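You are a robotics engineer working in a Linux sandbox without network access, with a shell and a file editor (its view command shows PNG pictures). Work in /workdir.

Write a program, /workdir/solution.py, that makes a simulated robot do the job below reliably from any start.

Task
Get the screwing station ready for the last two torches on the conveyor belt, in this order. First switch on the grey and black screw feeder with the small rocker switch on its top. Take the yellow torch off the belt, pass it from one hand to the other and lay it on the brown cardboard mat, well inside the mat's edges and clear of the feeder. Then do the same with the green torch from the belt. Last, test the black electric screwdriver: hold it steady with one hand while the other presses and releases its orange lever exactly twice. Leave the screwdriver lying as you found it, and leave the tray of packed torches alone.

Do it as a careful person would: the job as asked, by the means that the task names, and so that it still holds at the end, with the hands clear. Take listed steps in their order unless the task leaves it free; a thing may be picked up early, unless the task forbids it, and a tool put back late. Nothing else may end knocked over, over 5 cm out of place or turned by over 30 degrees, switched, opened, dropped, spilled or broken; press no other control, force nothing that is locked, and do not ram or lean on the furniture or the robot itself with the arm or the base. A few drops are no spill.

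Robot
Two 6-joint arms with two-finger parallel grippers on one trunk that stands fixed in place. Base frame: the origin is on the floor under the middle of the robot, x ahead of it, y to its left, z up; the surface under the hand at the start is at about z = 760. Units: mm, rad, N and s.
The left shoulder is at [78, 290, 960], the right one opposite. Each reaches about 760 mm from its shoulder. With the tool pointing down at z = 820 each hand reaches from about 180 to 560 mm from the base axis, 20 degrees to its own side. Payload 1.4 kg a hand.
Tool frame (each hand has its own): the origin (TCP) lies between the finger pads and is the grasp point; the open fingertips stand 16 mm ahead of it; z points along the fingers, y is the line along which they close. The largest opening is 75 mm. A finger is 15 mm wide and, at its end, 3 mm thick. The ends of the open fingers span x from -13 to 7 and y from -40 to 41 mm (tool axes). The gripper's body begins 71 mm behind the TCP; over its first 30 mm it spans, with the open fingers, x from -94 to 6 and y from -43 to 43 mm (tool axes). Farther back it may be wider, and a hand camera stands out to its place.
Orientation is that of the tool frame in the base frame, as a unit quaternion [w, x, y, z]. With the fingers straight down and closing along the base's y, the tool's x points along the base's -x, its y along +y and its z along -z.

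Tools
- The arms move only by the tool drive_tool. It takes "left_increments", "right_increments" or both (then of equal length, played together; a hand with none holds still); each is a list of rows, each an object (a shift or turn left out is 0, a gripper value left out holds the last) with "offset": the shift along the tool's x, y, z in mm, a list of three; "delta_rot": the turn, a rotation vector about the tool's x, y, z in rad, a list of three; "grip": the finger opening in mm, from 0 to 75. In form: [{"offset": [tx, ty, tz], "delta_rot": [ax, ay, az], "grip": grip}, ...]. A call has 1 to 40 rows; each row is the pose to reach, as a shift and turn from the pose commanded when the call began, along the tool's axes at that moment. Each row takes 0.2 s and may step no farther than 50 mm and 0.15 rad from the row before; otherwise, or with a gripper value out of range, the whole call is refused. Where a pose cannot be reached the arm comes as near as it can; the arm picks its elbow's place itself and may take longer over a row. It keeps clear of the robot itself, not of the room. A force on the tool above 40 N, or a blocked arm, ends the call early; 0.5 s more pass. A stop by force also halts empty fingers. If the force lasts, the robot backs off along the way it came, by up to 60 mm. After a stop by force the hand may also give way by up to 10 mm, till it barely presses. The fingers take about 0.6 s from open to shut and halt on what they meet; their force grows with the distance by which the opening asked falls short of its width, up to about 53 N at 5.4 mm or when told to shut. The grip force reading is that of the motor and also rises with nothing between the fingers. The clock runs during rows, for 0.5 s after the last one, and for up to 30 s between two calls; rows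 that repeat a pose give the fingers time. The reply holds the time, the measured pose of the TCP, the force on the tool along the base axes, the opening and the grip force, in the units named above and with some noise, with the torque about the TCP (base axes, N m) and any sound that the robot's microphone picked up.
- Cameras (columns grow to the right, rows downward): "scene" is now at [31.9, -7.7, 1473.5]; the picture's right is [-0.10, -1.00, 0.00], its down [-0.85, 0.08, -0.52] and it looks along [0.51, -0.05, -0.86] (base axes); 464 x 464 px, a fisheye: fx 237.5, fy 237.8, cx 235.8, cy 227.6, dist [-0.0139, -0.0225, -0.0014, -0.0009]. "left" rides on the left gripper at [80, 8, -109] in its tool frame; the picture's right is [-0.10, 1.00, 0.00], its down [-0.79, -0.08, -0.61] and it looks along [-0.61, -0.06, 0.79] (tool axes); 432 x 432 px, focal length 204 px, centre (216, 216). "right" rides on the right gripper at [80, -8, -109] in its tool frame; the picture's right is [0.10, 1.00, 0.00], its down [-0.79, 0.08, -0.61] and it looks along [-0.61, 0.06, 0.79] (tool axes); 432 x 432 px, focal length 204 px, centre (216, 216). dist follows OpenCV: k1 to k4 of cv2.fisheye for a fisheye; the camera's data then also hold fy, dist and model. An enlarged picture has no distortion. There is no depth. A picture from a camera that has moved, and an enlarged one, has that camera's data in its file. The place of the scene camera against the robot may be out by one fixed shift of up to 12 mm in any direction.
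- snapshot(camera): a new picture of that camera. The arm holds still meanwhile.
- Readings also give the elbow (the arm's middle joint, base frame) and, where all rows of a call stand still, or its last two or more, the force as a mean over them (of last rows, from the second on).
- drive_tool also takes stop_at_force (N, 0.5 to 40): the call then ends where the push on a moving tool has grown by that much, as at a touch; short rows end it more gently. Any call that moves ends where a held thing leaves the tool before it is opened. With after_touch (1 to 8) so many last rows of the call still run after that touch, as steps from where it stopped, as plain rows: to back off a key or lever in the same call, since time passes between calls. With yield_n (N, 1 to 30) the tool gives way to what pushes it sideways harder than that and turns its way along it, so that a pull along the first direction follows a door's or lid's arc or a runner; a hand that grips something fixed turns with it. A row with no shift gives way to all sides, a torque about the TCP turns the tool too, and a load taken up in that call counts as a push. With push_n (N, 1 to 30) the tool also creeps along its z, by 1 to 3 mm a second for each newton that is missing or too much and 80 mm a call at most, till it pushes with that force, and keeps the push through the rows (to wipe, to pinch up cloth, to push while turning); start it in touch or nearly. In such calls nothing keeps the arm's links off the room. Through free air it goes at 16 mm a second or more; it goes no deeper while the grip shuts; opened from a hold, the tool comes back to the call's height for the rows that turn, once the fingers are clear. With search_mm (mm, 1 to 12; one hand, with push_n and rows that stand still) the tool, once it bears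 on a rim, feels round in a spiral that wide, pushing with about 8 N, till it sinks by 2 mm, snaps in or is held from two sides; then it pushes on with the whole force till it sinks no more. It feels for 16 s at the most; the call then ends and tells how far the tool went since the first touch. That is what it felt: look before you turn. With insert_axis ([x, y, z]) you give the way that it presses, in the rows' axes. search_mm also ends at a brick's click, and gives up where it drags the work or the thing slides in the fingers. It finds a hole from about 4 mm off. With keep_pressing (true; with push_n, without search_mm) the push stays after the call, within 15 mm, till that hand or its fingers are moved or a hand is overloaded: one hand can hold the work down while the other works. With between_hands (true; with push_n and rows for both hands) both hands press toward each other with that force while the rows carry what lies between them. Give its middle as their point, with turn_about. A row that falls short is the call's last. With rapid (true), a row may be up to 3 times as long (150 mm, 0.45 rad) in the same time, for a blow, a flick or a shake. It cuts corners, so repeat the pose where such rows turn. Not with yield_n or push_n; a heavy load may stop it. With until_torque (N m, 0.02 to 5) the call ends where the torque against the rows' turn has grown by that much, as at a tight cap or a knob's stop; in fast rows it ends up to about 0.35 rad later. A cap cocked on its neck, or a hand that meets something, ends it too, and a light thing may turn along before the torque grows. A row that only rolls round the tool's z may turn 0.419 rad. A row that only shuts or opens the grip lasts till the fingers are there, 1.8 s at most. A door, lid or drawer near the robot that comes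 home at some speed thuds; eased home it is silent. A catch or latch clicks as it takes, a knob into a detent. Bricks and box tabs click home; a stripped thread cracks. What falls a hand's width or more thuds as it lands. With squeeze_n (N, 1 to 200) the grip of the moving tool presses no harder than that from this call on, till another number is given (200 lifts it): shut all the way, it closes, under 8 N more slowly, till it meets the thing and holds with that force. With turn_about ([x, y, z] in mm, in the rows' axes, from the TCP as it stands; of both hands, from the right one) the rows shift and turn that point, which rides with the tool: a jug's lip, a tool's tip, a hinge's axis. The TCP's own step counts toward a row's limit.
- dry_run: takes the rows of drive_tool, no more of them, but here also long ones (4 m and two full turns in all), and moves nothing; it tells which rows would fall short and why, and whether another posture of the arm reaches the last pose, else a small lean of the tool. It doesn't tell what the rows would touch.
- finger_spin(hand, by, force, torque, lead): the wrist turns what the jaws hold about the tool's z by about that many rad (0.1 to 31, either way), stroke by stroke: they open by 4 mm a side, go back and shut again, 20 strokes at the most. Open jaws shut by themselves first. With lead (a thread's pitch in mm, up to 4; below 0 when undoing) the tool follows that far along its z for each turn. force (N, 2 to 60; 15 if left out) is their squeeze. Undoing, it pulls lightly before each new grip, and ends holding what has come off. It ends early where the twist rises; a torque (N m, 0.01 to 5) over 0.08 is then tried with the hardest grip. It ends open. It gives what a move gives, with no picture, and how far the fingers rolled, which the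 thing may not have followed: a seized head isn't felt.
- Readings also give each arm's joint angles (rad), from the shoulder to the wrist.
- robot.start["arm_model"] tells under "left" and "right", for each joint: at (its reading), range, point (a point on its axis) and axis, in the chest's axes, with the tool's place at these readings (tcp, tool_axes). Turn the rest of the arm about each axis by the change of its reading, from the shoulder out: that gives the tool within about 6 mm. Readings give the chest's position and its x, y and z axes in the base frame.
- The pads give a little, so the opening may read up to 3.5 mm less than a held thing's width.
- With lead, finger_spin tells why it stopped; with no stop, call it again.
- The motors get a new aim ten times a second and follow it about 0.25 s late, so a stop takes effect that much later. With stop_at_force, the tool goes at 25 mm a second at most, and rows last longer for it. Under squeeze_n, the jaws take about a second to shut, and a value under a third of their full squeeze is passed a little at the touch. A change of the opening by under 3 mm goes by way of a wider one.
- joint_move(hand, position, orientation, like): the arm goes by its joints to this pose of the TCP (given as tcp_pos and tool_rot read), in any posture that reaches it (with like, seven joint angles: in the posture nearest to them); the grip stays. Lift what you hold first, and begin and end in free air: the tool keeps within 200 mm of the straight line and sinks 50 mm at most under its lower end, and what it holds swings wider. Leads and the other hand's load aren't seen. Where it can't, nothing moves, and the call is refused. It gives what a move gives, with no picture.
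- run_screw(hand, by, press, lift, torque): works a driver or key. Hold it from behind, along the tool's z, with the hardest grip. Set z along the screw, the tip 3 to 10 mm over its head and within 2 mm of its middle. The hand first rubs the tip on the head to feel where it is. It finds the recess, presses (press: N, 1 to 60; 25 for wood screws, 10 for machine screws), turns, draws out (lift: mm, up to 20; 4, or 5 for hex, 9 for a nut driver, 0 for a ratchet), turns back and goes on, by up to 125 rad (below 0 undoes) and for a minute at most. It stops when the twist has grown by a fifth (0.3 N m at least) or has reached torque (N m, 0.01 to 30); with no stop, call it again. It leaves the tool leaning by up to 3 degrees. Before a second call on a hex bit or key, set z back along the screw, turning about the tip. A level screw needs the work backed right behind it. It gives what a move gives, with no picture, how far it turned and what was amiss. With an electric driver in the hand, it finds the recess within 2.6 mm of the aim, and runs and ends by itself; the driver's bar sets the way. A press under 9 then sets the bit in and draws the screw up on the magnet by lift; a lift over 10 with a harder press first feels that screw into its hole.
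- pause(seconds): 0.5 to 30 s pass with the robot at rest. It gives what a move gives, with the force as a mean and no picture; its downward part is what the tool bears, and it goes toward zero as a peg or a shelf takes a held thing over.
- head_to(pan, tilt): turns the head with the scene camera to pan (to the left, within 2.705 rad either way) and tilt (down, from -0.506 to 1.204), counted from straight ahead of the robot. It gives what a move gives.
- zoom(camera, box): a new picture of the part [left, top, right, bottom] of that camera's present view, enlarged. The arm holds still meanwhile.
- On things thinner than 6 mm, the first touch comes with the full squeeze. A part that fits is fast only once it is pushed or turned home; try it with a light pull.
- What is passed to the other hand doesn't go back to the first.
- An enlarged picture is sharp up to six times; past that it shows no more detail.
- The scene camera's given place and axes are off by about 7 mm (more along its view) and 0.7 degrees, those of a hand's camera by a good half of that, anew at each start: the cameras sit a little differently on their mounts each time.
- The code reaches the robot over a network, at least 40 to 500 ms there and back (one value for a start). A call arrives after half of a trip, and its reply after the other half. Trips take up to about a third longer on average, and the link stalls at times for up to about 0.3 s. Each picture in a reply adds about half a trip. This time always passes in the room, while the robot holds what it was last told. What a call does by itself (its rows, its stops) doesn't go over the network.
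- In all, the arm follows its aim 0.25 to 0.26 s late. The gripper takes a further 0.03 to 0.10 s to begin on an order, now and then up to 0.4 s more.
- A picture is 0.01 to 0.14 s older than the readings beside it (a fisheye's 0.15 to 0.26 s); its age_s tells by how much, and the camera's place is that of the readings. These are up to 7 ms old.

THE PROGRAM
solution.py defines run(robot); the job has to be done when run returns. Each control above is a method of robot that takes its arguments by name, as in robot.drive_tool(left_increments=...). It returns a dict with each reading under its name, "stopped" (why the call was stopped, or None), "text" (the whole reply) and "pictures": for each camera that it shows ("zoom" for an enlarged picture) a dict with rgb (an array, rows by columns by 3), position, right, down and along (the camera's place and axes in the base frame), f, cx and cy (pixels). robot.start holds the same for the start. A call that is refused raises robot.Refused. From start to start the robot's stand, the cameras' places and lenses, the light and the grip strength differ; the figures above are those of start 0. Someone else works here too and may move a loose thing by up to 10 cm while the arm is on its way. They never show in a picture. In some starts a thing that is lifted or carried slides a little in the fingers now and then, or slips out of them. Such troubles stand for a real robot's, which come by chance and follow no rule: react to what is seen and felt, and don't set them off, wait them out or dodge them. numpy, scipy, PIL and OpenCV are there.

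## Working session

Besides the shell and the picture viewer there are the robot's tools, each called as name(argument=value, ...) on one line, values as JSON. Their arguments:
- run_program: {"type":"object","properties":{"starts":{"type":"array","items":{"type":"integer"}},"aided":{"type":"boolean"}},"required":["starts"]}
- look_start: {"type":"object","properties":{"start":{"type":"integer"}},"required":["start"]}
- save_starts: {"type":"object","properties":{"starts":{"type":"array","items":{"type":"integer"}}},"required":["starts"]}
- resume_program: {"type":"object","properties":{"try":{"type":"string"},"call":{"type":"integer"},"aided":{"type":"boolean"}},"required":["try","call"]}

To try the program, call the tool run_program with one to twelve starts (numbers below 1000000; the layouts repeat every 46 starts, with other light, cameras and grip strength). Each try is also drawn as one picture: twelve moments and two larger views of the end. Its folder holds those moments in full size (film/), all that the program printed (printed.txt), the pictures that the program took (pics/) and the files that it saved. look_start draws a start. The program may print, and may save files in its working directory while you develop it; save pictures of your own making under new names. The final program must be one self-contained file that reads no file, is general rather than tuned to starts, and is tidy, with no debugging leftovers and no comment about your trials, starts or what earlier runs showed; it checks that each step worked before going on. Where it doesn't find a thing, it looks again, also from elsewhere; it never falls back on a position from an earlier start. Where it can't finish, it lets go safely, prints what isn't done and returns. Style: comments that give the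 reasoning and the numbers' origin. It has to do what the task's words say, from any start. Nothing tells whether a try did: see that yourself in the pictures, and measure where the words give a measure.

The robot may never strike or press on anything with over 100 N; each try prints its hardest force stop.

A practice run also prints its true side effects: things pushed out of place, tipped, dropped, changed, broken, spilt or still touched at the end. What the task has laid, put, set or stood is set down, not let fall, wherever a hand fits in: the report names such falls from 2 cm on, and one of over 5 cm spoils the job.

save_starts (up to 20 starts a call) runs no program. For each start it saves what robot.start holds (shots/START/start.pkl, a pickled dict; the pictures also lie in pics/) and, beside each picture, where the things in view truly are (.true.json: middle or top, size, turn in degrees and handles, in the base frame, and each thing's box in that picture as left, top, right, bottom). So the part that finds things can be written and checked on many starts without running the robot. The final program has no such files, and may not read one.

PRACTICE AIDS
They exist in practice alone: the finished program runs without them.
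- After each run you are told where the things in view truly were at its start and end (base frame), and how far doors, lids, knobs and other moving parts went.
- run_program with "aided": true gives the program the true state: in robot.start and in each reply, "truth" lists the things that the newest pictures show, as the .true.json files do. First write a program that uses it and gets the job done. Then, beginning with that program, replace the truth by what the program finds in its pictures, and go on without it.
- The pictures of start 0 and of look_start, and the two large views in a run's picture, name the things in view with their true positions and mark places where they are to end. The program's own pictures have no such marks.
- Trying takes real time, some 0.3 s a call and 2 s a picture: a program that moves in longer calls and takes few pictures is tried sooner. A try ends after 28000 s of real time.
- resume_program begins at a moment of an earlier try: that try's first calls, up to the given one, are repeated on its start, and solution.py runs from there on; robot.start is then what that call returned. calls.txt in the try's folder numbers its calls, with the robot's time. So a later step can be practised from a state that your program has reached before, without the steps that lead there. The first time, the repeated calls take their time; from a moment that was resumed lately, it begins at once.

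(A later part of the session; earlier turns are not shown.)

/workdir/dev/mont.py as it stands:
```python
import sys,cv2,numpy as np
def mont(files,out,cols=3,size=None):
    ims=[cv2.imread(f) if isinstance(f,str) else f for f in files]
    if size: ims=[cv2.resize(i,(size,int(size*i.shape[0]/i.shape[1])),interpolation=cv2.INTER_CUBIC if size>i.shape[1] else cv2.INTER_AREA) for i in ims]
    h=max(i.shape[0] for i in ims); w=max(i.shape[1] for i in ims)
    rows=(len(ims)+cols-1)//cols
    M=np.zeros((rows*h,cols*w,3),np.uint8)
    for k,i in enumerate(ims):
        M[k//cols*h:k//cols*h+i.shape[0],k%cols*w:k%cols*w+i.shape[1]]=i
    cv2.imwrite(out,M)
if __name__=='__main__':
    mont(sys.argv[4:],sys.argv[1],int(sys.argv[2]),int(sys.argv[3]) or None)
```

View /workdir/pics/m1.png

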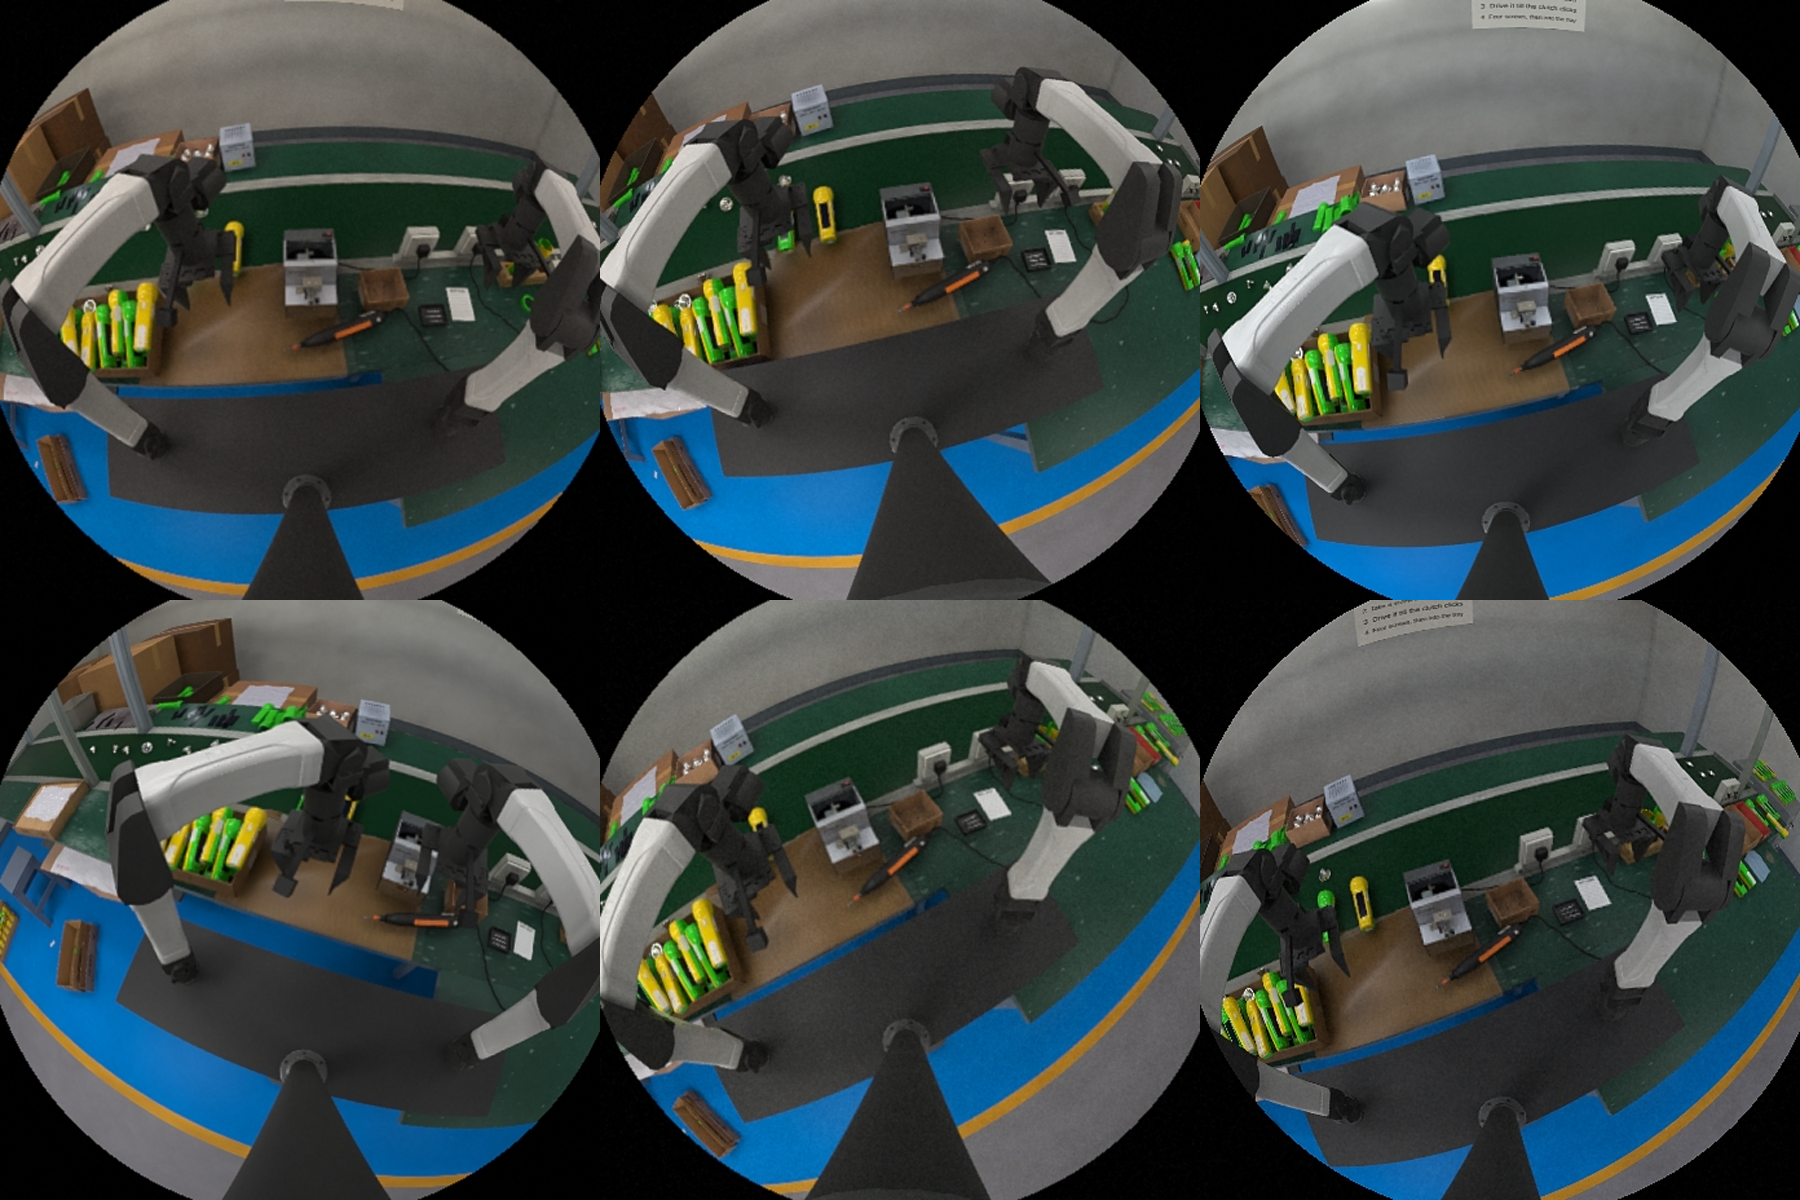

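```bash
cd /workdir; cat > dev/summ2.py <<'E'
import json
seen={}
for s in range(46):
    for c in ['scene','left','right']:
        th=json.load(open(f'shots/{s}/pics/000_{c}.true.json'))['things']
        m=[t for t in th if t['name']=='taped cardboard mat'][0]['top']
        for t in th:
            if t['name'] in ('screw feeder','feeder plug','feeder cord','direction switch','screw box','screwed torch'):
                c0=t['centre']; k=(t['name'],c0[0]-m[0]+385,c0[1]-m[1]+170,c0[2])
                if k not in seen:
                    seen[k]=1; print(s,m,k,t)
E
python3 dev/summ2.py
cat > solution.py <<'E'
import numpy as np
def run(robot):
    r=robot.head_to(pan=0.0,tilt=0.95)
    print(r['text'], r['pictures'].keys())
    rows=[{"offset":[0,25*(i+1),-5*(i+1)]} for i in range(12)]
    r=robot.drive_tool(left_increments=rows)
    print(r['text'], r['pictures'].keys(), list(r.keys()))
    r=robot.snapshot(camera='scene')
    print(r['text'], r['pictures'].keys())
    for box in ([220,180,300,260],[240,240,340,340],[130,170,220,260],[100,170,320,390]):
        r=robot.zoom(camera='scene',box=box)
        print(r['text'], {k:(v if k!='rgb' else v.shape) for k,v in r['pictures']['zoom'].items()})
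    print(r.get('truth'))
    print(dir(robot))
E
```

```text
0 [385.0, 170.0, 762.0] ('screwed torch', 363.0, 358.0, 853.0) {'name': 'screwed torch', 'centre': [363.0, 358.0, 853.0], 'size': [55.0, 55.0, 168.0], 'yaw': 92.0, 'tilt': 86, 'foot_top_z': [815.0, 891.0], 'box': [102, 219, 124, 273]}
1 [335.0, 120.0, 762.0] ('direction switch', 335.0, -213.0, 795.0) {'name': 'direction switch', 'centre': [285.0, -263.0, 795.0], 'moves': 'slides', 'axis': [0.26, -0.97, -0.01], 'now': 0.0, 'shut_open': [0.0, 6.0]}
1 [335.0, 120.0, 762.0] ('screwed torch', 371.0, 361.0, 853.0) {'name': 'screwed torch', 'centre': [321.0, 311.0, 853.0], 'size': [55.0, 55.0, 168.0], 'yaw': 92.0, 'tilt': 87, 'foot_top_z': [815.0, 890.0], 'box': [103, 203, 122, 261]}
1 [335.0, 120.0, 762.0] ('screw box', 419.0, -243.0, 790.0) {'name': 'screw box', 'centre': [369.0, -293.0, 790.0], 'size': [110.0, 95.0, 60.0], 'yaw': -88.0, 'tilt': 0, 'foot_top_z': [760.0, 820.0], 'box': [276, 165, 320, 206]}
1 [335.0, 120.0, 762.0] ('feeder plug', 509.0, -370.0, 845.0) {'name': 'feeder plug', 'centre': [459.0, -420.0, 845.0], 'size': [34.0, 36.0, 43.0], 'yaw': -90.0, 'tilt': 90, 'foot_top_z': [827.0, 863.0], 'box': [319, 146, 332, 160]}
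2 [385.0, 70.0, 762.0] ('screwed torch', 329.0, 402.0, 824.0) {'name': 'screwed torch', 'centre': [329.0, 302.0, 824.0], 'size': [55.0, 55.0, 168.0], 'yaw': -63.0, 'tilt': 74, 'foot_top_z': [764.0, 884.0], 'box': [104, 265, 130, 321]}
3 [435.0, 120.0, 762.0] ('screw feeder', 458.0, -58.0, 832.0) {'name': 'screw feeder', 'centre': [508.0, -108.0, 832.0], 'size': [124.0, 178.0, 140.0], 'yaw': -94.0, 'tilt': 0, 'foot_top_z': [762.0, 902.0], 'box': [289, 162, 341, 237]}
3 [435.0, 120.0, 762.0] ('screwed torch', 375.0, 377.0, 791.0) {'name': 'screwed torch', 'centre': [425.0, 327.0, 791.0], 'size': [55.0, 55.0, 168.0], 'yaw': -88.0, 'tilt': 87, 'foot_top_z': [749.0, 834.0]}
3 [435.0, 120.0, 762.0] ('screwed torch', 327.0, 431.0, 788.0) {'name': 'screwed torch', 'centre': [377.0, 381.0, 788.0], 'size': [55.0, 55.0, 168.0], 'yaw': -88.0, 'tilt': 86, 'foot_top_z': [754.0, 823.0], 'box': [158, 184, 172, 215]}
3 [435.0, 120.0, 762.0] ('screwed torch', 363.0, 454.0, 834.0) {'name': 'screwed torch', 'centre': [413.0, 404.0, 834.0], 'size': [55.0, 55.0, 168.0], 'yaw': 86.0, 'tilt': 83, 'foot_top_z': [786.0, 881.0], 'box': [154, 159, 180, 207]}
6 [335.0, 120.0, 762.0] ('screwed torch', 330.0, 403.0, 824.0) {'name': 'screwed torch', 'centre': [280.0, 353.0, 824.0], 'size': [55.0, 55.0, 168.0], 'yaw': -62.0, 'tilt': 73, 'foot_top_z': [763.0, 885.0], 'box': [155, 262, 189, 319]}
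11 [335.0, 120.0, 762.0] ('feeder cord', 495.0, -271.0, 771.0) {'name': 'feeder cord', 'centre': [445.0, -321.0, 771.0], 'corners': [[474.0, -175.0, 782.0], [474.0, -175.0, 782.0], [421.0, -415.0, 763.0], [448.0, -420.0, 817.0]], 'top_z': 817.0, 'box': [316, 274, 374, 305]}
21 [335.0, 120.0, 762.0] ('screwed torch', 372.0, 361.0, 853.0) {'name': 'screwed torch', 'centre': [322.0, 311.0, 853.0], 'size': [55.0, 55.0, 168.0], 'yaw': 92.0, 'tilt': 87, 'foot_top_z': [815.0, 890.0], 'box': [89, 214, 111, 269]}
33 [435.0, 120.0, 762.0] ('screwed torch', 326.0, 494.0, 826.0) {'name': 'screwed torch', 'centre': [376.0, 444.0, 826.0], 'size': [55.0, 55.0, 168.0], 'yaw': -61.0, 'tilt': 83, 'foot_top_z': [780.0, 872.0], 'box': [80, 228, 99, 277]}
```

run_program(starts=[0], aided=true)

```text
start 0: the program ran to its end; ended at 4 s after 7 calls; force stops 0; side effects: none; picture: runs/005_start0/film.png
truly, at the start (base frame, mm): feeder power switch middle [521.0, -107.0, 904.0], turned to -12.0 degrees (shut -12.0, open 12.0); unscrewed torch middle [603.0, 150.0, 782.0], turned -90.0 degrees; taped cardboard mat top [385.0, 170.0, 762.0], turned -90.0 degrees; unscrewed torch middle [604.0, 270.0, 782.0], turned -90.0 degrees; electric screwdriver middle [326.0, -143.0, 782.0], turned -165.0 degrees; screwdriver lever middle [314.0, -146.0, 799.0], turned to -0.0 degrees (shut 0.0, open 4.0); screwdriver cord middle [267.0, -501.0, 766.0]; spare bit middle [327.0, -375.0, 766.0], turned 173.0 degrees; bit box middle [340.0, -375.0, 771.0], turned -94.0 degrees; spare bit middle [340.0, -375.0, 766.0], turned 176.0 degrees; torch plug slider middle [300.0, 353.0, 861.0], slid to 0.0 (shut 0.0, open 16.0); spare bit middle [353.0, -375.0, 766.0], turned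 179.0 degrees; count slip middle [370.0, -480.0, 761.0], its own corners [[323.0, -436.0, 760.0], [313.0, -509.0, 760.0], [417.0, -524.0, 760.0], [427.0, -451.0, 760.0]], 100% lying open; torch switch middle [386.0, 354.0, 873.0], slid to -0.0 (shut 0.0, open 5.0); screwed torch middle [363.0, 358.0, 853.0], turned 92.0 degrees; screwdriver bit middle [293.0, -15.0, 781.0], turned to -0.0 degrees (shut 0.0, open 360.0)
truly, at the end (base frame, mm): feeder power switch middle [521.0, -107.0, 904.0], turned to -12.0 degrees (shut -12.0, open 12.0); unscrewed torch middle [603.0, 150.0, 782.0], turned -90.0 degrees; taped cardboard mat top [385.0, 170.0, 762.0], turned -90.0 degrees; unscrewed torch middle [604.0, 270.0, 782.0], turned -90.0 degrees; electric screwdriver middle [326.0, -143.0, 782.0], turned -165.0 degrees; screwdriver lever middle [314.0, -146.0, 799.0], turned to -0.0 degrees (shut 0.0, open 4.0); torch plug slider middle [300.0, 353.0, 861.0], slid to 0.0 (shut 0.0, open 16.0); torch switch middle [386.0, 354.0, 873.0], slid to -0.0 (shut 0.0, open 5.0); screwed torch middle [363.0, 358.0, 853.0], turned 92.0 degrees; screwdriver cord middle [267.0, -501.0, 766.0]; spare bit middle [327.0, -375.0, 766.0], turned 173.0 degrees; bit box middle [340.0, -375.0, 771.0], turned -94.0 degrees; spare bit middle [340.0, -375.0, 766.0], turned 176.0 degrees; spare bit middle [353.0, -375.0, 766.0], turned 179.0 degrees; screwed torch middle [329.0, 402.0, 824.0], turned -63.0 degrees; count slip middle [370.0, -480.0, 761.0], its own corners [[323.0, -436.0, 760.0], [313.0, -509.0, 760.0], [417.0, -524.0, 760.0], [427.0, -451.0, 760.0]], 100% lying open
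truly, parts that move: feeder power switch turns from -12 (shut) to 12 (open) degrees: -12 at the start, -12 to -12 on the way, -12 at the end; screwdriver lever turns from 0 (shut) to 4 (open) degrees: -0 at the start, -0 to -0 on the way, -0 at the end; torch plug slider slides from 0 (shut) to 16 (open) mm: 0 at the start, 0 to 0 on the way, 0 at the end; torch switch slides from 0 (shut) to 5 (open) mm: -0 at the start, -0 to -0 on the way, -0 at the end; screwdriver bit turns from 0 (shut) to 360 (open) degrees: -0 at the start, -0 to -0 on the way, -0 at the end
8.0], 'yaw': -90.0, 'tilt': 87, 'foot_top_z': [751.0, 814.0]}, {'name': 'electric screwdriver', 'centre': [326.0, -143.0, 782.0], 'size': [40.0, 42.0, 234.0], 'yaw': -165.0, 'tilt': 90, 'foot_top_z': [752.0, 811.0]}, {'name': 'screwdriver lever', 'centre': [314.0, -146.0, 799.0], 'moves': 'turns', 'axis': [-0.78, -0.21, -0.59], 'pivot': [328.0, -194.0, 798.0], 'now': -0.0, 'shut_open': [0.0, 4.0]}, {'name': 'torch plug slider', 'centre': [300.0, 353.0, 861.0], 'moves': 'slides', 'axis': [-1.0, -0.02, -0.06], 'now': 0.0, 'shut_open': [0.0, 16.0]}, {'name': 'torch switch', 'centre': [386.0, 354.0, 873.0], 'moves': 'slides', 'axis': [1.0, 0.02, 0.06], 'now': -0.0, 'shut_open': [0.0, 5.0]}, {'name': 'screwed torch', 'centre': [363.0, 358.0, 853.0], 'size': [55.0, 55.0, 168.0], 'yaw': 92.0, 'tilt': 86, 'foot_top_z': [815.0, 891.0]}, {'name': 'screwdriver cord', 'centre': [267.0, -501.0, 766.0], 'corners': [[498.0, -560.0, 817.0], [359.0, -257.0, 779.0], [150.0, -423.0, 763.0], [178.0, -658.0, 763.0]], 'top_z': 817.0}, {'name': 'spare bit', 'centre': [327.0, -375.0, 766.0], 'size': [4.0, 3.0, 50.0], 'yaw': 173.0, 'tilt': 90, 'foot_top_z': [763.0, 768.0]}, {'name': 'bit box', 'centre': [340.0, -375.0, 771.0], 'size':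 [75.0, 60.0, 22.0], 'yaw': -94.0, 'tilt': 0, 'foot_top_z': [760.0, 782.0]}, {'name': 'spare bit', 'centre': [340.0, -375.0, 766.0], 'size': [4.0, 3.0, 50.0], 'yaw': 176.0, 'tilt': 90, 'foot_top_z': [763.0, 768.0]}, {'name': 'spare bit', 'centre': [353.0, -375.0, 766.0], 'size': [4.0, 3.0, 50.0], 'yaw': 179.0, 'tilt': 90, 'foot_top_z': [763.0, 768.0]}, {'name': 'screwed torch', 'centre': [329.0, 402.0, 824.0], 'size': [55.0, 55.0, 168.0], 'yaw': -63.0, 'tilt': 74, 'foot_top_z': [764.0, 884.0]}, {'name': 'count slip', 'centre': [370.0, -480.0, 761.0], 'corners': [[427.0, -451.0, 760.0], [323.0, -436.0, 760.0], [313.0, -509.0, 760.0], [417.0, -524.0, 760.0]], 'top_z': 761.0, 'own_corners': [[323.0, -436.0, 760.0], [313.0, -509.0, 760.0], [417.0, -524.0, 760.0], [427.0, -451.0, 760.0]], 'lies_open': 1.0}]
['Refused', '__class__', '__delattr__', '__dict__', '__dir__', '__doc__', '__eq__', '__firstlineno__', '__format__', '__ge__', '__getattr__', '__getattribute__', '__getstate__', '__gt__', '__hash__', '__init__', '__init_subclass__', '__le__', '__lt__', '__module__', '__ne__', '__new__', '__reduce__', '__reduce_ex__', '__repr__', '__setattr__', '__sizeof__', '__static_attributes__', '__str__', '__subclasshook__', '__weakref__', '_answer', '_n', 'start']
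```

```bash
cd /workdir; ls -R runs/005_start0; cut -c1-900 runs/005_start0/printed.txt | head -70; cat runs/005_start0/calls.txt | cut -c1-300; python3 dev/mont.py pics/m1.png 2 800 runs/005_start0/pics/*zoom*.png
```

```text
runs/005_start0:
calls.txt
film
film.png
pics
printed.txt
solution.py

runs/005_start0/film:
00_0s.png
01_0s.png
02_0s.png
03_3s.png
04_3s.png
05_3s.png
06_3s.png
07_3s.png
08_3s.png
09_4s.png
10_4s.png
11_4s.png

runs/005_start0/pics:
000_left.json
000_left.png
000_right.json
000_right.png
000_scene.json
000_scene.png
003_scene.json
003_scene.png
004_zoom.json
004_zoom.png
005_zoom.json
005_zoom.png
006_zoom.json
006_zoom.png
007_zoom.json
007_zoom.png
t: 1.2
left_tcp_pos: [298.2, 144.8, 1014.4]
left_tool_rot: [-0.008, 0.0, 1.0, 0.001]
left_wrist_force: [0.5, 0.6, 0.3]
left_moment: [0.0, -0.02, 0.01]
left_opening: 75.0
left_gripper_force: 0.0
left_joint angles: [0.499, 0.213, 0.0, 1.456, 1.487, 1.566, 0.499]
left_elbow: [127.2, 264.0, 1217.8]
right_tcp_pos: [280.4, -439.0, 1011.9]
right_tool_rot: [0.0, 0.0, 1.0, -0.008]
right_wrist_force: [-0.3, 0.0, 1.0]
right_moment: [0.01, 0.0, 0.0]
right_opening: 75.0
right_gripper_force: 0.0
right_joint angles: [-0.476, 0.101, 0.0, 1.592, 1.442, 1.585, -0.476]
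right_elbow: [102.1, -321.0, 1222.9]
chest position: [-0.0, -0.0, 960.1]
chest axes: [[1.0, 0.0, 0.0], [0.0, 1.0, 0.0], [0.0, 0.0, 1.0]]
head pan, tilt: [0.0, 0.949] dict_keys([])
t: 2.7
left_tcp_pos: [301.8, 232.4, 1029.7]
left_tool_rot: [-0.004, -0.002, 1.0, -0.001]
left_wrist_force: [2.9, -1.4, 2.6]
left_moment: [-0.02, -0.06, 0.01]
left_opening: 75.0
left_gripper_force: 0.1
left_joint angles: [0.23, 0.105, 0.0, 1.518, 1.525, 1.567, 0.232]
left_elbow: [106.1, 289.1, 1223.0]
left hand out of reach, approached as far as the arm can: row 4 (row 4: joint 4 at its end (1 is at the shoulder); short by 9.0 mm and 0.0 rad)
right_tcp_pos: [280.4, -439.0, 1011.9]
right_tool_rot: [0.0, 0.0, 1.0, -0.008]
right_wrist_force: [0.0, -0.4, 0.7]
right_moment: [0.0, -0.01, 0.03]
right_opening: 75.0
right_gripper_force: 0.1
right_joint angles: [-0.476, 0.101, 0.0, 1.592, 1.442, 1.585, -0.476]
right_elbow: [102.1, -321.0, 1222.9]
left joints allow a turn about the tool's z of: [2.269, -1.745]
chest position: [-0.0, -0.0, 960.1]
chest axes: [[1.0, 0.0, 0.0], [0.0, 1.0, 0.0], [0.0, 0.0, 1.0]]
head pan, tilt: [0.0, 0.949] dict_keys([]) ['stopped', 'text', 't', 'left_tcp_pos', 'left_tool_rot', 'left_wrist_force', 'left_moment', 'left_opening', 'left_gripper_force', 'left_joint angles', 'left_elbow', 'left hand out of reach, approached as far as the arm can', 'right_tcp_pos', 'right_tool_rot', 'right_wrist_force', 'right_moment', 'right_opening', 'right_gripper_force', 'right_joint angles', 'right_elbow', "left joints allow a turn about the tool's z of", 'chest position', 'chest axes', 'head pan, tilt', 'truth', 'pictures']
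taken dict_keys(['scene'])
5.60 times; it has an f, cx and cy of its own {'position': array([  38.5,    0. , 1480. ]), 'right': array([ 7.e-04, -1.e+00,  0.e+00]), 'down': array([-8.127e-01, -6.000e-04, -5.826e-01]), 'along': array([ 5.826e-01,  4.000e-04, -8.127e-01]), 'f': 1329.3, 'cx': 89.3, 'cy': 276.5, 'age_s': 0.192, 'rgb': (464, 464, 3)}
3.86 times; it has an f, cx and cy of its own {'position': array([  38.5,    0. , 1480. ]), 'right': array([ 7.e-04, -1.e+00,  0.e+00]), 'down': array([-8.127e-01, -6.000e-04, -5.826e-01]), 'along': array([ 5.826e-01,  4.000e-04, -8.127e-01]), 'f': 916.2, 'cx': -13.8, 'cy': -48.3, 'age_s': 0.181, 'rgb': (464, 464, 3)}
4.60 times; it has an f, cx and cy of its own {'position': array([  38.5,    0. , 1480. ]), 'right': array([ 7.e-04, -1.e+00,  0.e+00]), 'down': array([-8.127e-01, -6.000e-04, -5.826e-01]), 'along': array([ 5.826e-01,  4.000e-04, -8.127e-01]), 'f': 1093.5, 'cx': 536.8, 'cy': 297.0, 'age_s': 0.169, 'rgb': (464, 464, 3)}
1.51 times; it has an f, cx and cy of its own {'position': array([  38.5,    0. , 1480. ]), 'right': array([ 7.e-04, -1.e+00,  0.e+00]), 'down': array([-8.127e-01, -6.000e-04, -5.826e-01]), 'along': array([ 5.826e-01,  4.000e-04, -8.127e-01]), 'f': 357.9, 'cx': 299.7, 'cy': 103.2, 'age_s': 0.192, 'rgb': (464, 464, 3)}
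[{'name': 'feeder power switch', 'centre': [521.0, -107.0, 904.0], 'moves': 'turns', 'axis': [1.0, -0.06, 0.0], 'pivot': [521.0, -107.0, 904.0], 'now': -12.0, 'shut_open': [-12.0, 12.0]}, {'name': 'unscrewed torch', 'centre': [603.0, 150.0, 782.0], 'size': [55.0, 55.0, 168.0], 'yaw': -90.0, 'tilt': 87, 'foot_top_z': [751.0, 814.0]}, {'name': 'taped cardboard mat', 'top': [385.0, 170.0, 762.0], 'size': [280.0, 280.0], 'yaw': -90.0}, {'name': 'unscrewed torch', 'centre': [604.0, 270.0, 782.0], 'size': [55.0, 55.0, 168.0], 'yaw': -90.0, 'tilt': 87, 'foot_top_z': [751.0, 814.0]}, {'name': 'electric screwdriver', 'centre': [326.0, -143.0, 782.0], 'size': [40.0, 42.0, 234.0], 'yaw': -165.0, 'tilt': 90, 'foot_top_z': [752.0, 811.0]}, {'name': 'screwdriver lever', 'centre': [314.0, -146.0, 799.0], 'moves': 'turns', 'axis': [-0.78, -0.21, -0.59], 'pivot': [328.0, -194.0, 798.0], 'now': -0.0, 'shu
['Refused', '__class__', '__delattr__', '__dict__', '__dir__', '__doc__', '__eq__', '__firstlineno__', '__format__', '__ge__', '__getattr__', '__getattribute__', '__getstate__', '__gt__', '__hash__', '__init__', '__init_subclass__', '__le__', '__lt__', '__module__', '__ne__', '__new__', '__reduce__', '__reduce_ex__', '__repr__', '__setattr__', '__sizeof__', '__static_attributes__', '__str__', '__subclasshook__', '__weakref__', '_answer', '_n', 'start']
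1 1.2 s head_to
2 2.7 s drive_tool
3 2.9 s snapshot
4 3.1 s zoom
5 3.4 s zoom
6 3.7 s zoom
7 4.0 s zoom
```

View /workdir/pics/m1.png

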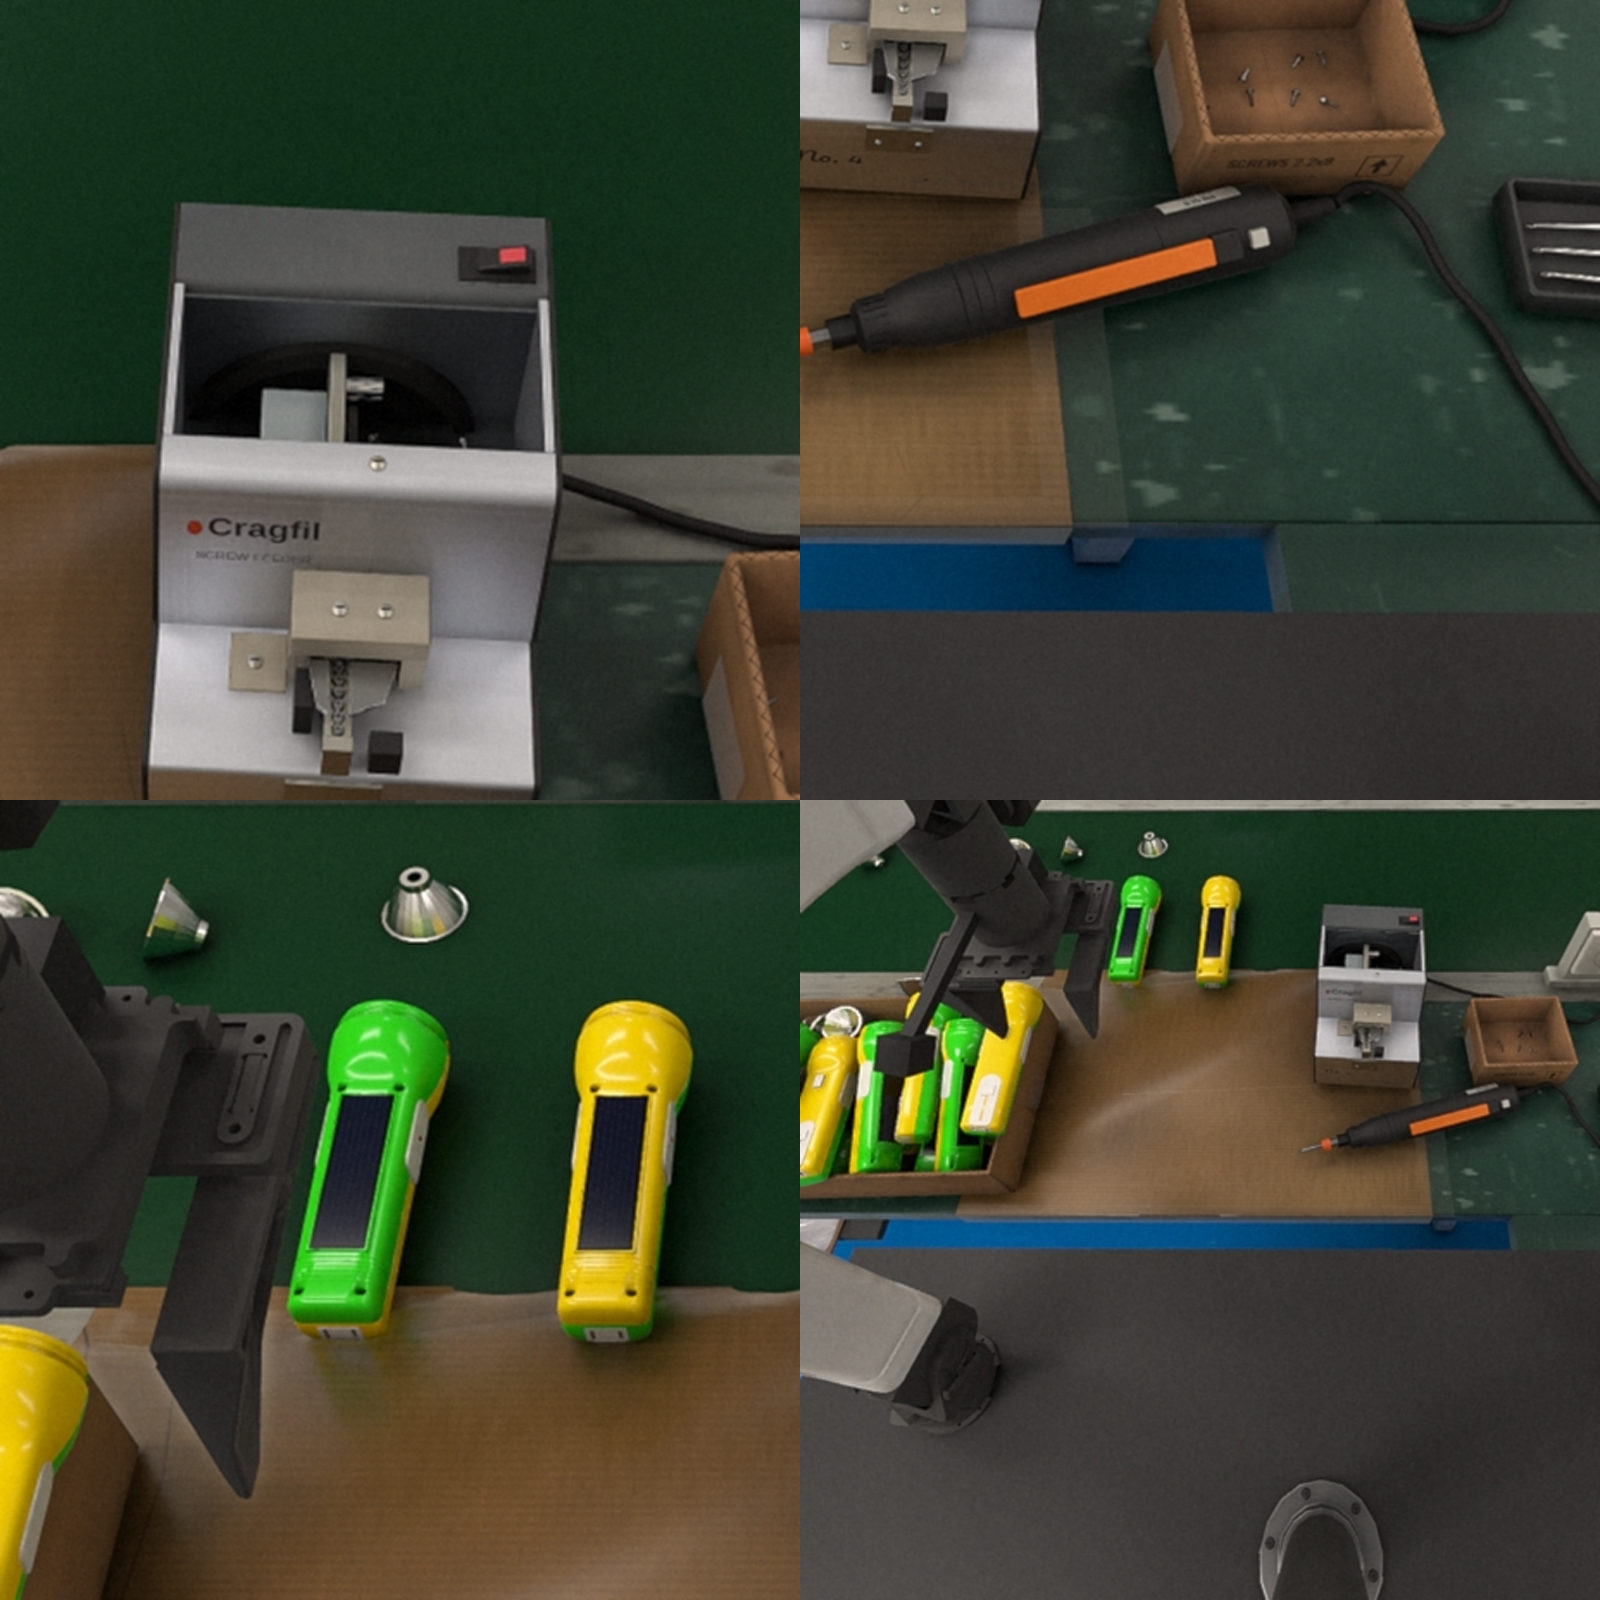

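```bash
cd /workdir; cat > dev/kin.py <<'E'
import numpy as np, pickle
from scipy.spatial.transform import Rotation as Rot
class Kin:
    def __init__(s,m,chest):
        idx=[i for i,a in enumerate(m['axis']) if np.linalg.norm(a)>0.5]
        s.idx=idx
        s.at=np.array(m['at'])[idx]; s.rng=np.array(m['range'])[idx]
        s.pt=np.array(m['point'])[idx]+chest; s.ax=np.array(m['axis'])[idx]
        s.ax/=np.linalg.norm(s.ax,axis=1)[:,None]
        s.p0=np.array(m['tcp'])+chest; s.R0=Rot.from_matrix(np.array(m['tool_axes']).T).as_matrix()
    def fk(s,q,full=False):
        R=np.eye(3); t=np.zeros(3); P=[];A=[]
        for i in range(6):
            P.append(R@s.pt[i]+t); A.append(R@s.ax[i])
            Ri=Rot.from_rotvec(s.ax[i]*(q[i]-s.at[i])).as_matrix()
            t=t+R@(s.pt[i]-Ri@s.pt[i]); R=R@Ri
        p=R@s.p0+t; R=R@s.R0
        return (p,R,np.array(P),np.array(A)) if full else (p,R)
    def ik(s,p,R,q=None):
        q=s.at.copy() if q is None else np.array(q,float)
        for it in range(60):
            p1,R1,P,A=s.fk(q,True)
            e=np.r_[p-p1,200*Rot.from_matrix(R@R1.T).as_rotvec()]
            if np.linalg.norm(e)<0.05: break
            J=np.vstack([np.cross(A,p1-P).T,200*A.T])
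            d=np.linalg.solve(J.T@J+100*np.eye(6),J.T@e)
            d*=min(1,0.4/np.abs(d).max())
            q=np.clip(q+d,s.rng[:,0],s.rng[:,1])
        return q,np.linalg.norm(e)
def load(s=0):
    d=pickle.load(open(f'/workdir/shots/{s}/start.pkl','rb'))
    return {h:Kin(d['arm_model'][h],np.array(d['chest position'])) for h in('left','right')}
DOWN=np.diag([-1.,1,-1])
def ori(yaw=0,pitch=0,roll=0,side=0):
    # yaw about base z; pitch leans fingers outward (+x); roll about tool z
    return Rot.from_euler('z',yaw,degrees=True).as_matrix()@Rot.from_euler('y',-pitch,degrees=True).as_matrix()@Rot.from_euler('x',side,degrees=True).as_matrix()@DOWN@Rot.from_euler('z',roll,degrees=True).as_matrix()
if __name__=='__main__':
    np.set_printoptions(precision=2,suppress=True,linewidth=150)
    K=load()
    for s in (1,2,3,7):
        d=pickle.load(open(f'/workdir/shots/{s}/start.pkl','rb'))
        for h in K:
            m=d['arm_model'][h]
            p,R,P,A=K[h].fk(np.array(m['at'])[K[h].idx],True)
            print(h,p-d[h+'_tcp_pos'],np.linalg.norm(np.diff(P,axis=0),axis=1), (P[3:]-p)@R)
    print('pick')
    for p in ([553,100,782],[554,220,782],[603,50,782],[604,270,782],[653,100,782],[654,220,782],[753,100,782]):
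        for pit in (0,10,20,30,40):
            print(p,pit,*K['left'].ik(np.array(p,float),ori(0,pit)))
    print('switch')
    for p in ([521,-107,920],[471,-157,920],[571,-157,920],[571,-157,980]):
        for pit in (0,10,20,30):
            print(p,pit,*K['right'].ik(np.array(p,float),ori(0,pit)))
E
python3 dev/kin.py
```

```text
left [0.07 0.01 0.04] [ 45.51 263.98 252.28  83.9   52.89] [[ -43.82   -0.25 -240.29]
 [ -78.73  -18.64 -166.25]
 [ -44.01    0.01 -130.98]]
right [ 0.05 -0.08 -0.14] [ 45.54 263.95 252.29  83.94  53.  ] [[ -44.03   -0.47 -240.35]
 [ -83.57   -0.04 -166.31]
 [ -44.      0.01 -131.05]]
left [-0.08  0.17 -0.01] [ 45.51 263.98 252.28  83.9   52.89] [[ -44.16    0.25 -240.29]
 [ -73.02  -26.67 -166.25]
 [ -44.01    0.01 -130.98]]
right [-0.18 -0.07  0.  ] [ 45.54 263.95 252.29  83.94  53.  ] [[ -43.56   -0.6  -240.35]
 [ -75.13  -24.41 -166.31]
 [ -44.      0.01 -131.05]]
left [-0.11  0.    0.16] [ 45.51 263.98 252.28  83.9   52.89] [[ -43.8    -0.16 -240.29]
 [ -73.72  -25.89 -166.25]
 [ -44.01    0.01 -130.98]]
right [0.2  0.08 0.18] [ 45.54 263.95 252.29  83.94  53.  ] [[ -44.08   -0.07 -240.35]
 [ -78.48   19.41 -166.31]
 [ -44.      0.01 -131.05]]
left [ 0.06 -0.03  0.24] [ 45.51 263.98 252.28  83.9   52.89] [[ -44.19    0.28 -240.29]
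 [ -73.08  -26.6  -166.25]
 [ -44.01    0.01 -130.98]]
right [ 0.   -0.07 -0.21] [ 45.54 263.95 252.29  83.94  53.  ] [[ -43.78    0.54 -240.35]
 [ -79.86   16.72 -166.31]
 [ -44.      0.01 -131.05]]
pick
[553, 100, 782] 0 [0.36 1.48 0.19 1.42 1.57 0.36] 33.740976365425105
[553, 100, 782] 10 [0.38 1.44 0.24 1.29 1.63 0.37] 0.9371584222552695
[553, 100, 782] 20 [0.4  1.06 1.01 0.74 1.7  0.37] 0.013730981403472595
[553, 100, 782] 30 [0.42 0.91 1.35 0.4  1.78 0.37] 0.009696645431190394
[553, 100, 782] 40 [0.44 0.82 1.6  0.08 1.85 0.35] 0.0013681221757896782
[554, 220, 782] 0 [0.15 1.36 0.42 1.34 1.57 0.15] 10.277412333648146
[554, 220, 782] 10 [0.16 1.1  0.92 0.94 1.6  0.15] 0.03198781538248773
[554, 220, 782] 20 [0.17 0.91 1.31 0.58 1.63 0.16] 0.007395663845784705
[554, 220, 782] 30 [0.18 0.78 1.59 0.25 1.66 0.15] 0.017549633523866667
[554, 220, 782] 40 [ 0.19  0.71  1.82 -0.08  1.69  0.14] 0.0021982691026906026
[603, 50, 782] 0 [0.4  1.53 0.1  1.41 1.57 0.41] 87.0575727456077
[603, 50, 782] 10 [0.42 1.5  0.14 1.27 1.64 0.42] 55.54912782413516
[603, 50, 782] 20 [0.44 1.36 0.43 1.   1.72 0.42] 24.636403969501995
[603, 50, 782] 30 [0.47 1.27 0.64 0.76 1.8  0.41] 0.03593335102127791
[603, 50, 782] 40 [0.49 1.07 1.1  0.33 1.88 0.39] 0.0022210470000584535
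[604, 270, 782] 0 [0.05 1.36 0.43 1.3  1.57 0.05] 47.64657135995726
[604, 270, 782] 10 [0.05 1.34 0.45 1.16 1.58 0.05] 13.422688044673265
[604, 270, 782] 20 [0.06 1.12 0.9  0.77 1.59 0.05] 0.003260076191128087
[604, 270, 782] 30 [0.06 0.94 1.3  0.38 1.6  0.05] 0.02539125294222399
[604, 270, 782] 40 [0.06 0.84 1.57 0.03 1.61 0.05] 0.003411198350412628
[653, 100, 782] 0 [0.3  1.54 0.08 1.4  1.57 0.31] 110.9961478869815
[653, 100, 782] 10 [0.32 1.52 0.11 1.25 1.62 0.31] 78.13200554967139
[653, 100, 782] 20 [0.33 1.49 0.17 1.08 1.68 0.31] 44.69477656635098
[653, 100, 782] 30 [0.35 1.38 0.43 0.82 1.74 0.3 ] 13.79381363414395
[653, 100, 782] 40 [0.37 1.2  0.85 0.43 1.8  0.29] 0.012327889738322505
[654, 220, 782] 0 [0.12 1.5  0.15 1.37 1.57 0.13] 88.60544873494266
[654, 220, 782] 10 [0.13 1.47 0.21 1.19 1.59 0.13] 51.77415850983391
[654, 220, 782] 20 [0.14 1.36 0.43 0.98 1.62 0.13] 23.23726989127778
[654, 220, 782] 30 [0.14 1.23 0.73 0.66 1.64 0.13] 0.022960612478137018
[654, 220, 782] 40 [0.15 1.04 1.17 0.23 1.67 0.12] 0.005196614048828794
[753, 100, 782] 0 [0.26 1.58 0.03 1.33 1.57 0.27] 187.77986316766751
[753, 100, 782] 10 [0.28 1.58 0.03 1.19 1.62 0.27] 154.86450556462245
[753, 100, 782] 20 [0.29 1.58 0.04 1.05 1.67 0.26] 122.41206653316604
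[753, 100, 782] 30 [0.3  1.58 0.06 0.89 1.72 0.25] 91.13720523777839
[753, 100, 782] 40 [0.31 1.55 0.2  0.63 1.76 0.23] 58.315149062962455
switch
[521, -107, 920] 0 [0.36 1.04 0.55 1.39 1.57 0.37] 47.46629246813034
[521, -107, 920] 10 [0.39 1.21 0.16 1.54 1.64 0.38] 5.0305001569054975
[521, -107, 920] 20 [0.41 0.81 0.93 1.08 1.71 0.39] 0.008942361088336856
[521, -107, 920] 30 [0.43 0.62 1.29 0.75 1.78 0.38] 0.02844407712467016
[471, -157, 920] 0 [0.3  0.9  0.76 1.48 1.57 0.3 ] 0.017672334244200005
[471, -157, 920] 10 [0.32 0.67 1.15 1.16 1.63 0.32] 0.012166099602579557
[471, -157, 920] 20 [0.35 0.5  1.43 0.88 1.69 0.33] 0.0034732738477385263
[471, -157, 920] 30 [0.37 0.36 1.68 0.61 1.75 0.33] 0.002188740655466315
[571, -157, 920] 0 [0.25 1.11 0.43 1.37 1.57 0.25] 57.18982099827842
[571, -157, 920] 10 [0.27 1.09 0.44 1.37 1.62 0.26] 26.383001592831892
[571, -157, 920] 20 [0.28 1.05 0.49 1.27 1.67 0.26] 0.020149819617412298
[571, -157, 920] 30 [0.3  0.75 1.08 0.81 1.72 0.26] 0.02147319588419987
[571, -157, 980] 0 [0.25 1.   0.43 1.38 1.57 0.26] 78.8585614941208
[571, -157, 980] 10 [0.27 0.98 0.43 1.37 1.62 0.26] 47.67730281549964
[571, -157, 980] 20 [0.28 0.97 0.43 1.36 1.67 0.26] 17.09736175320872
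[571, -157, 980] 30 [0.3  0.79 0.76 1.09 1.72 0.26] 0.009717111353534702
```

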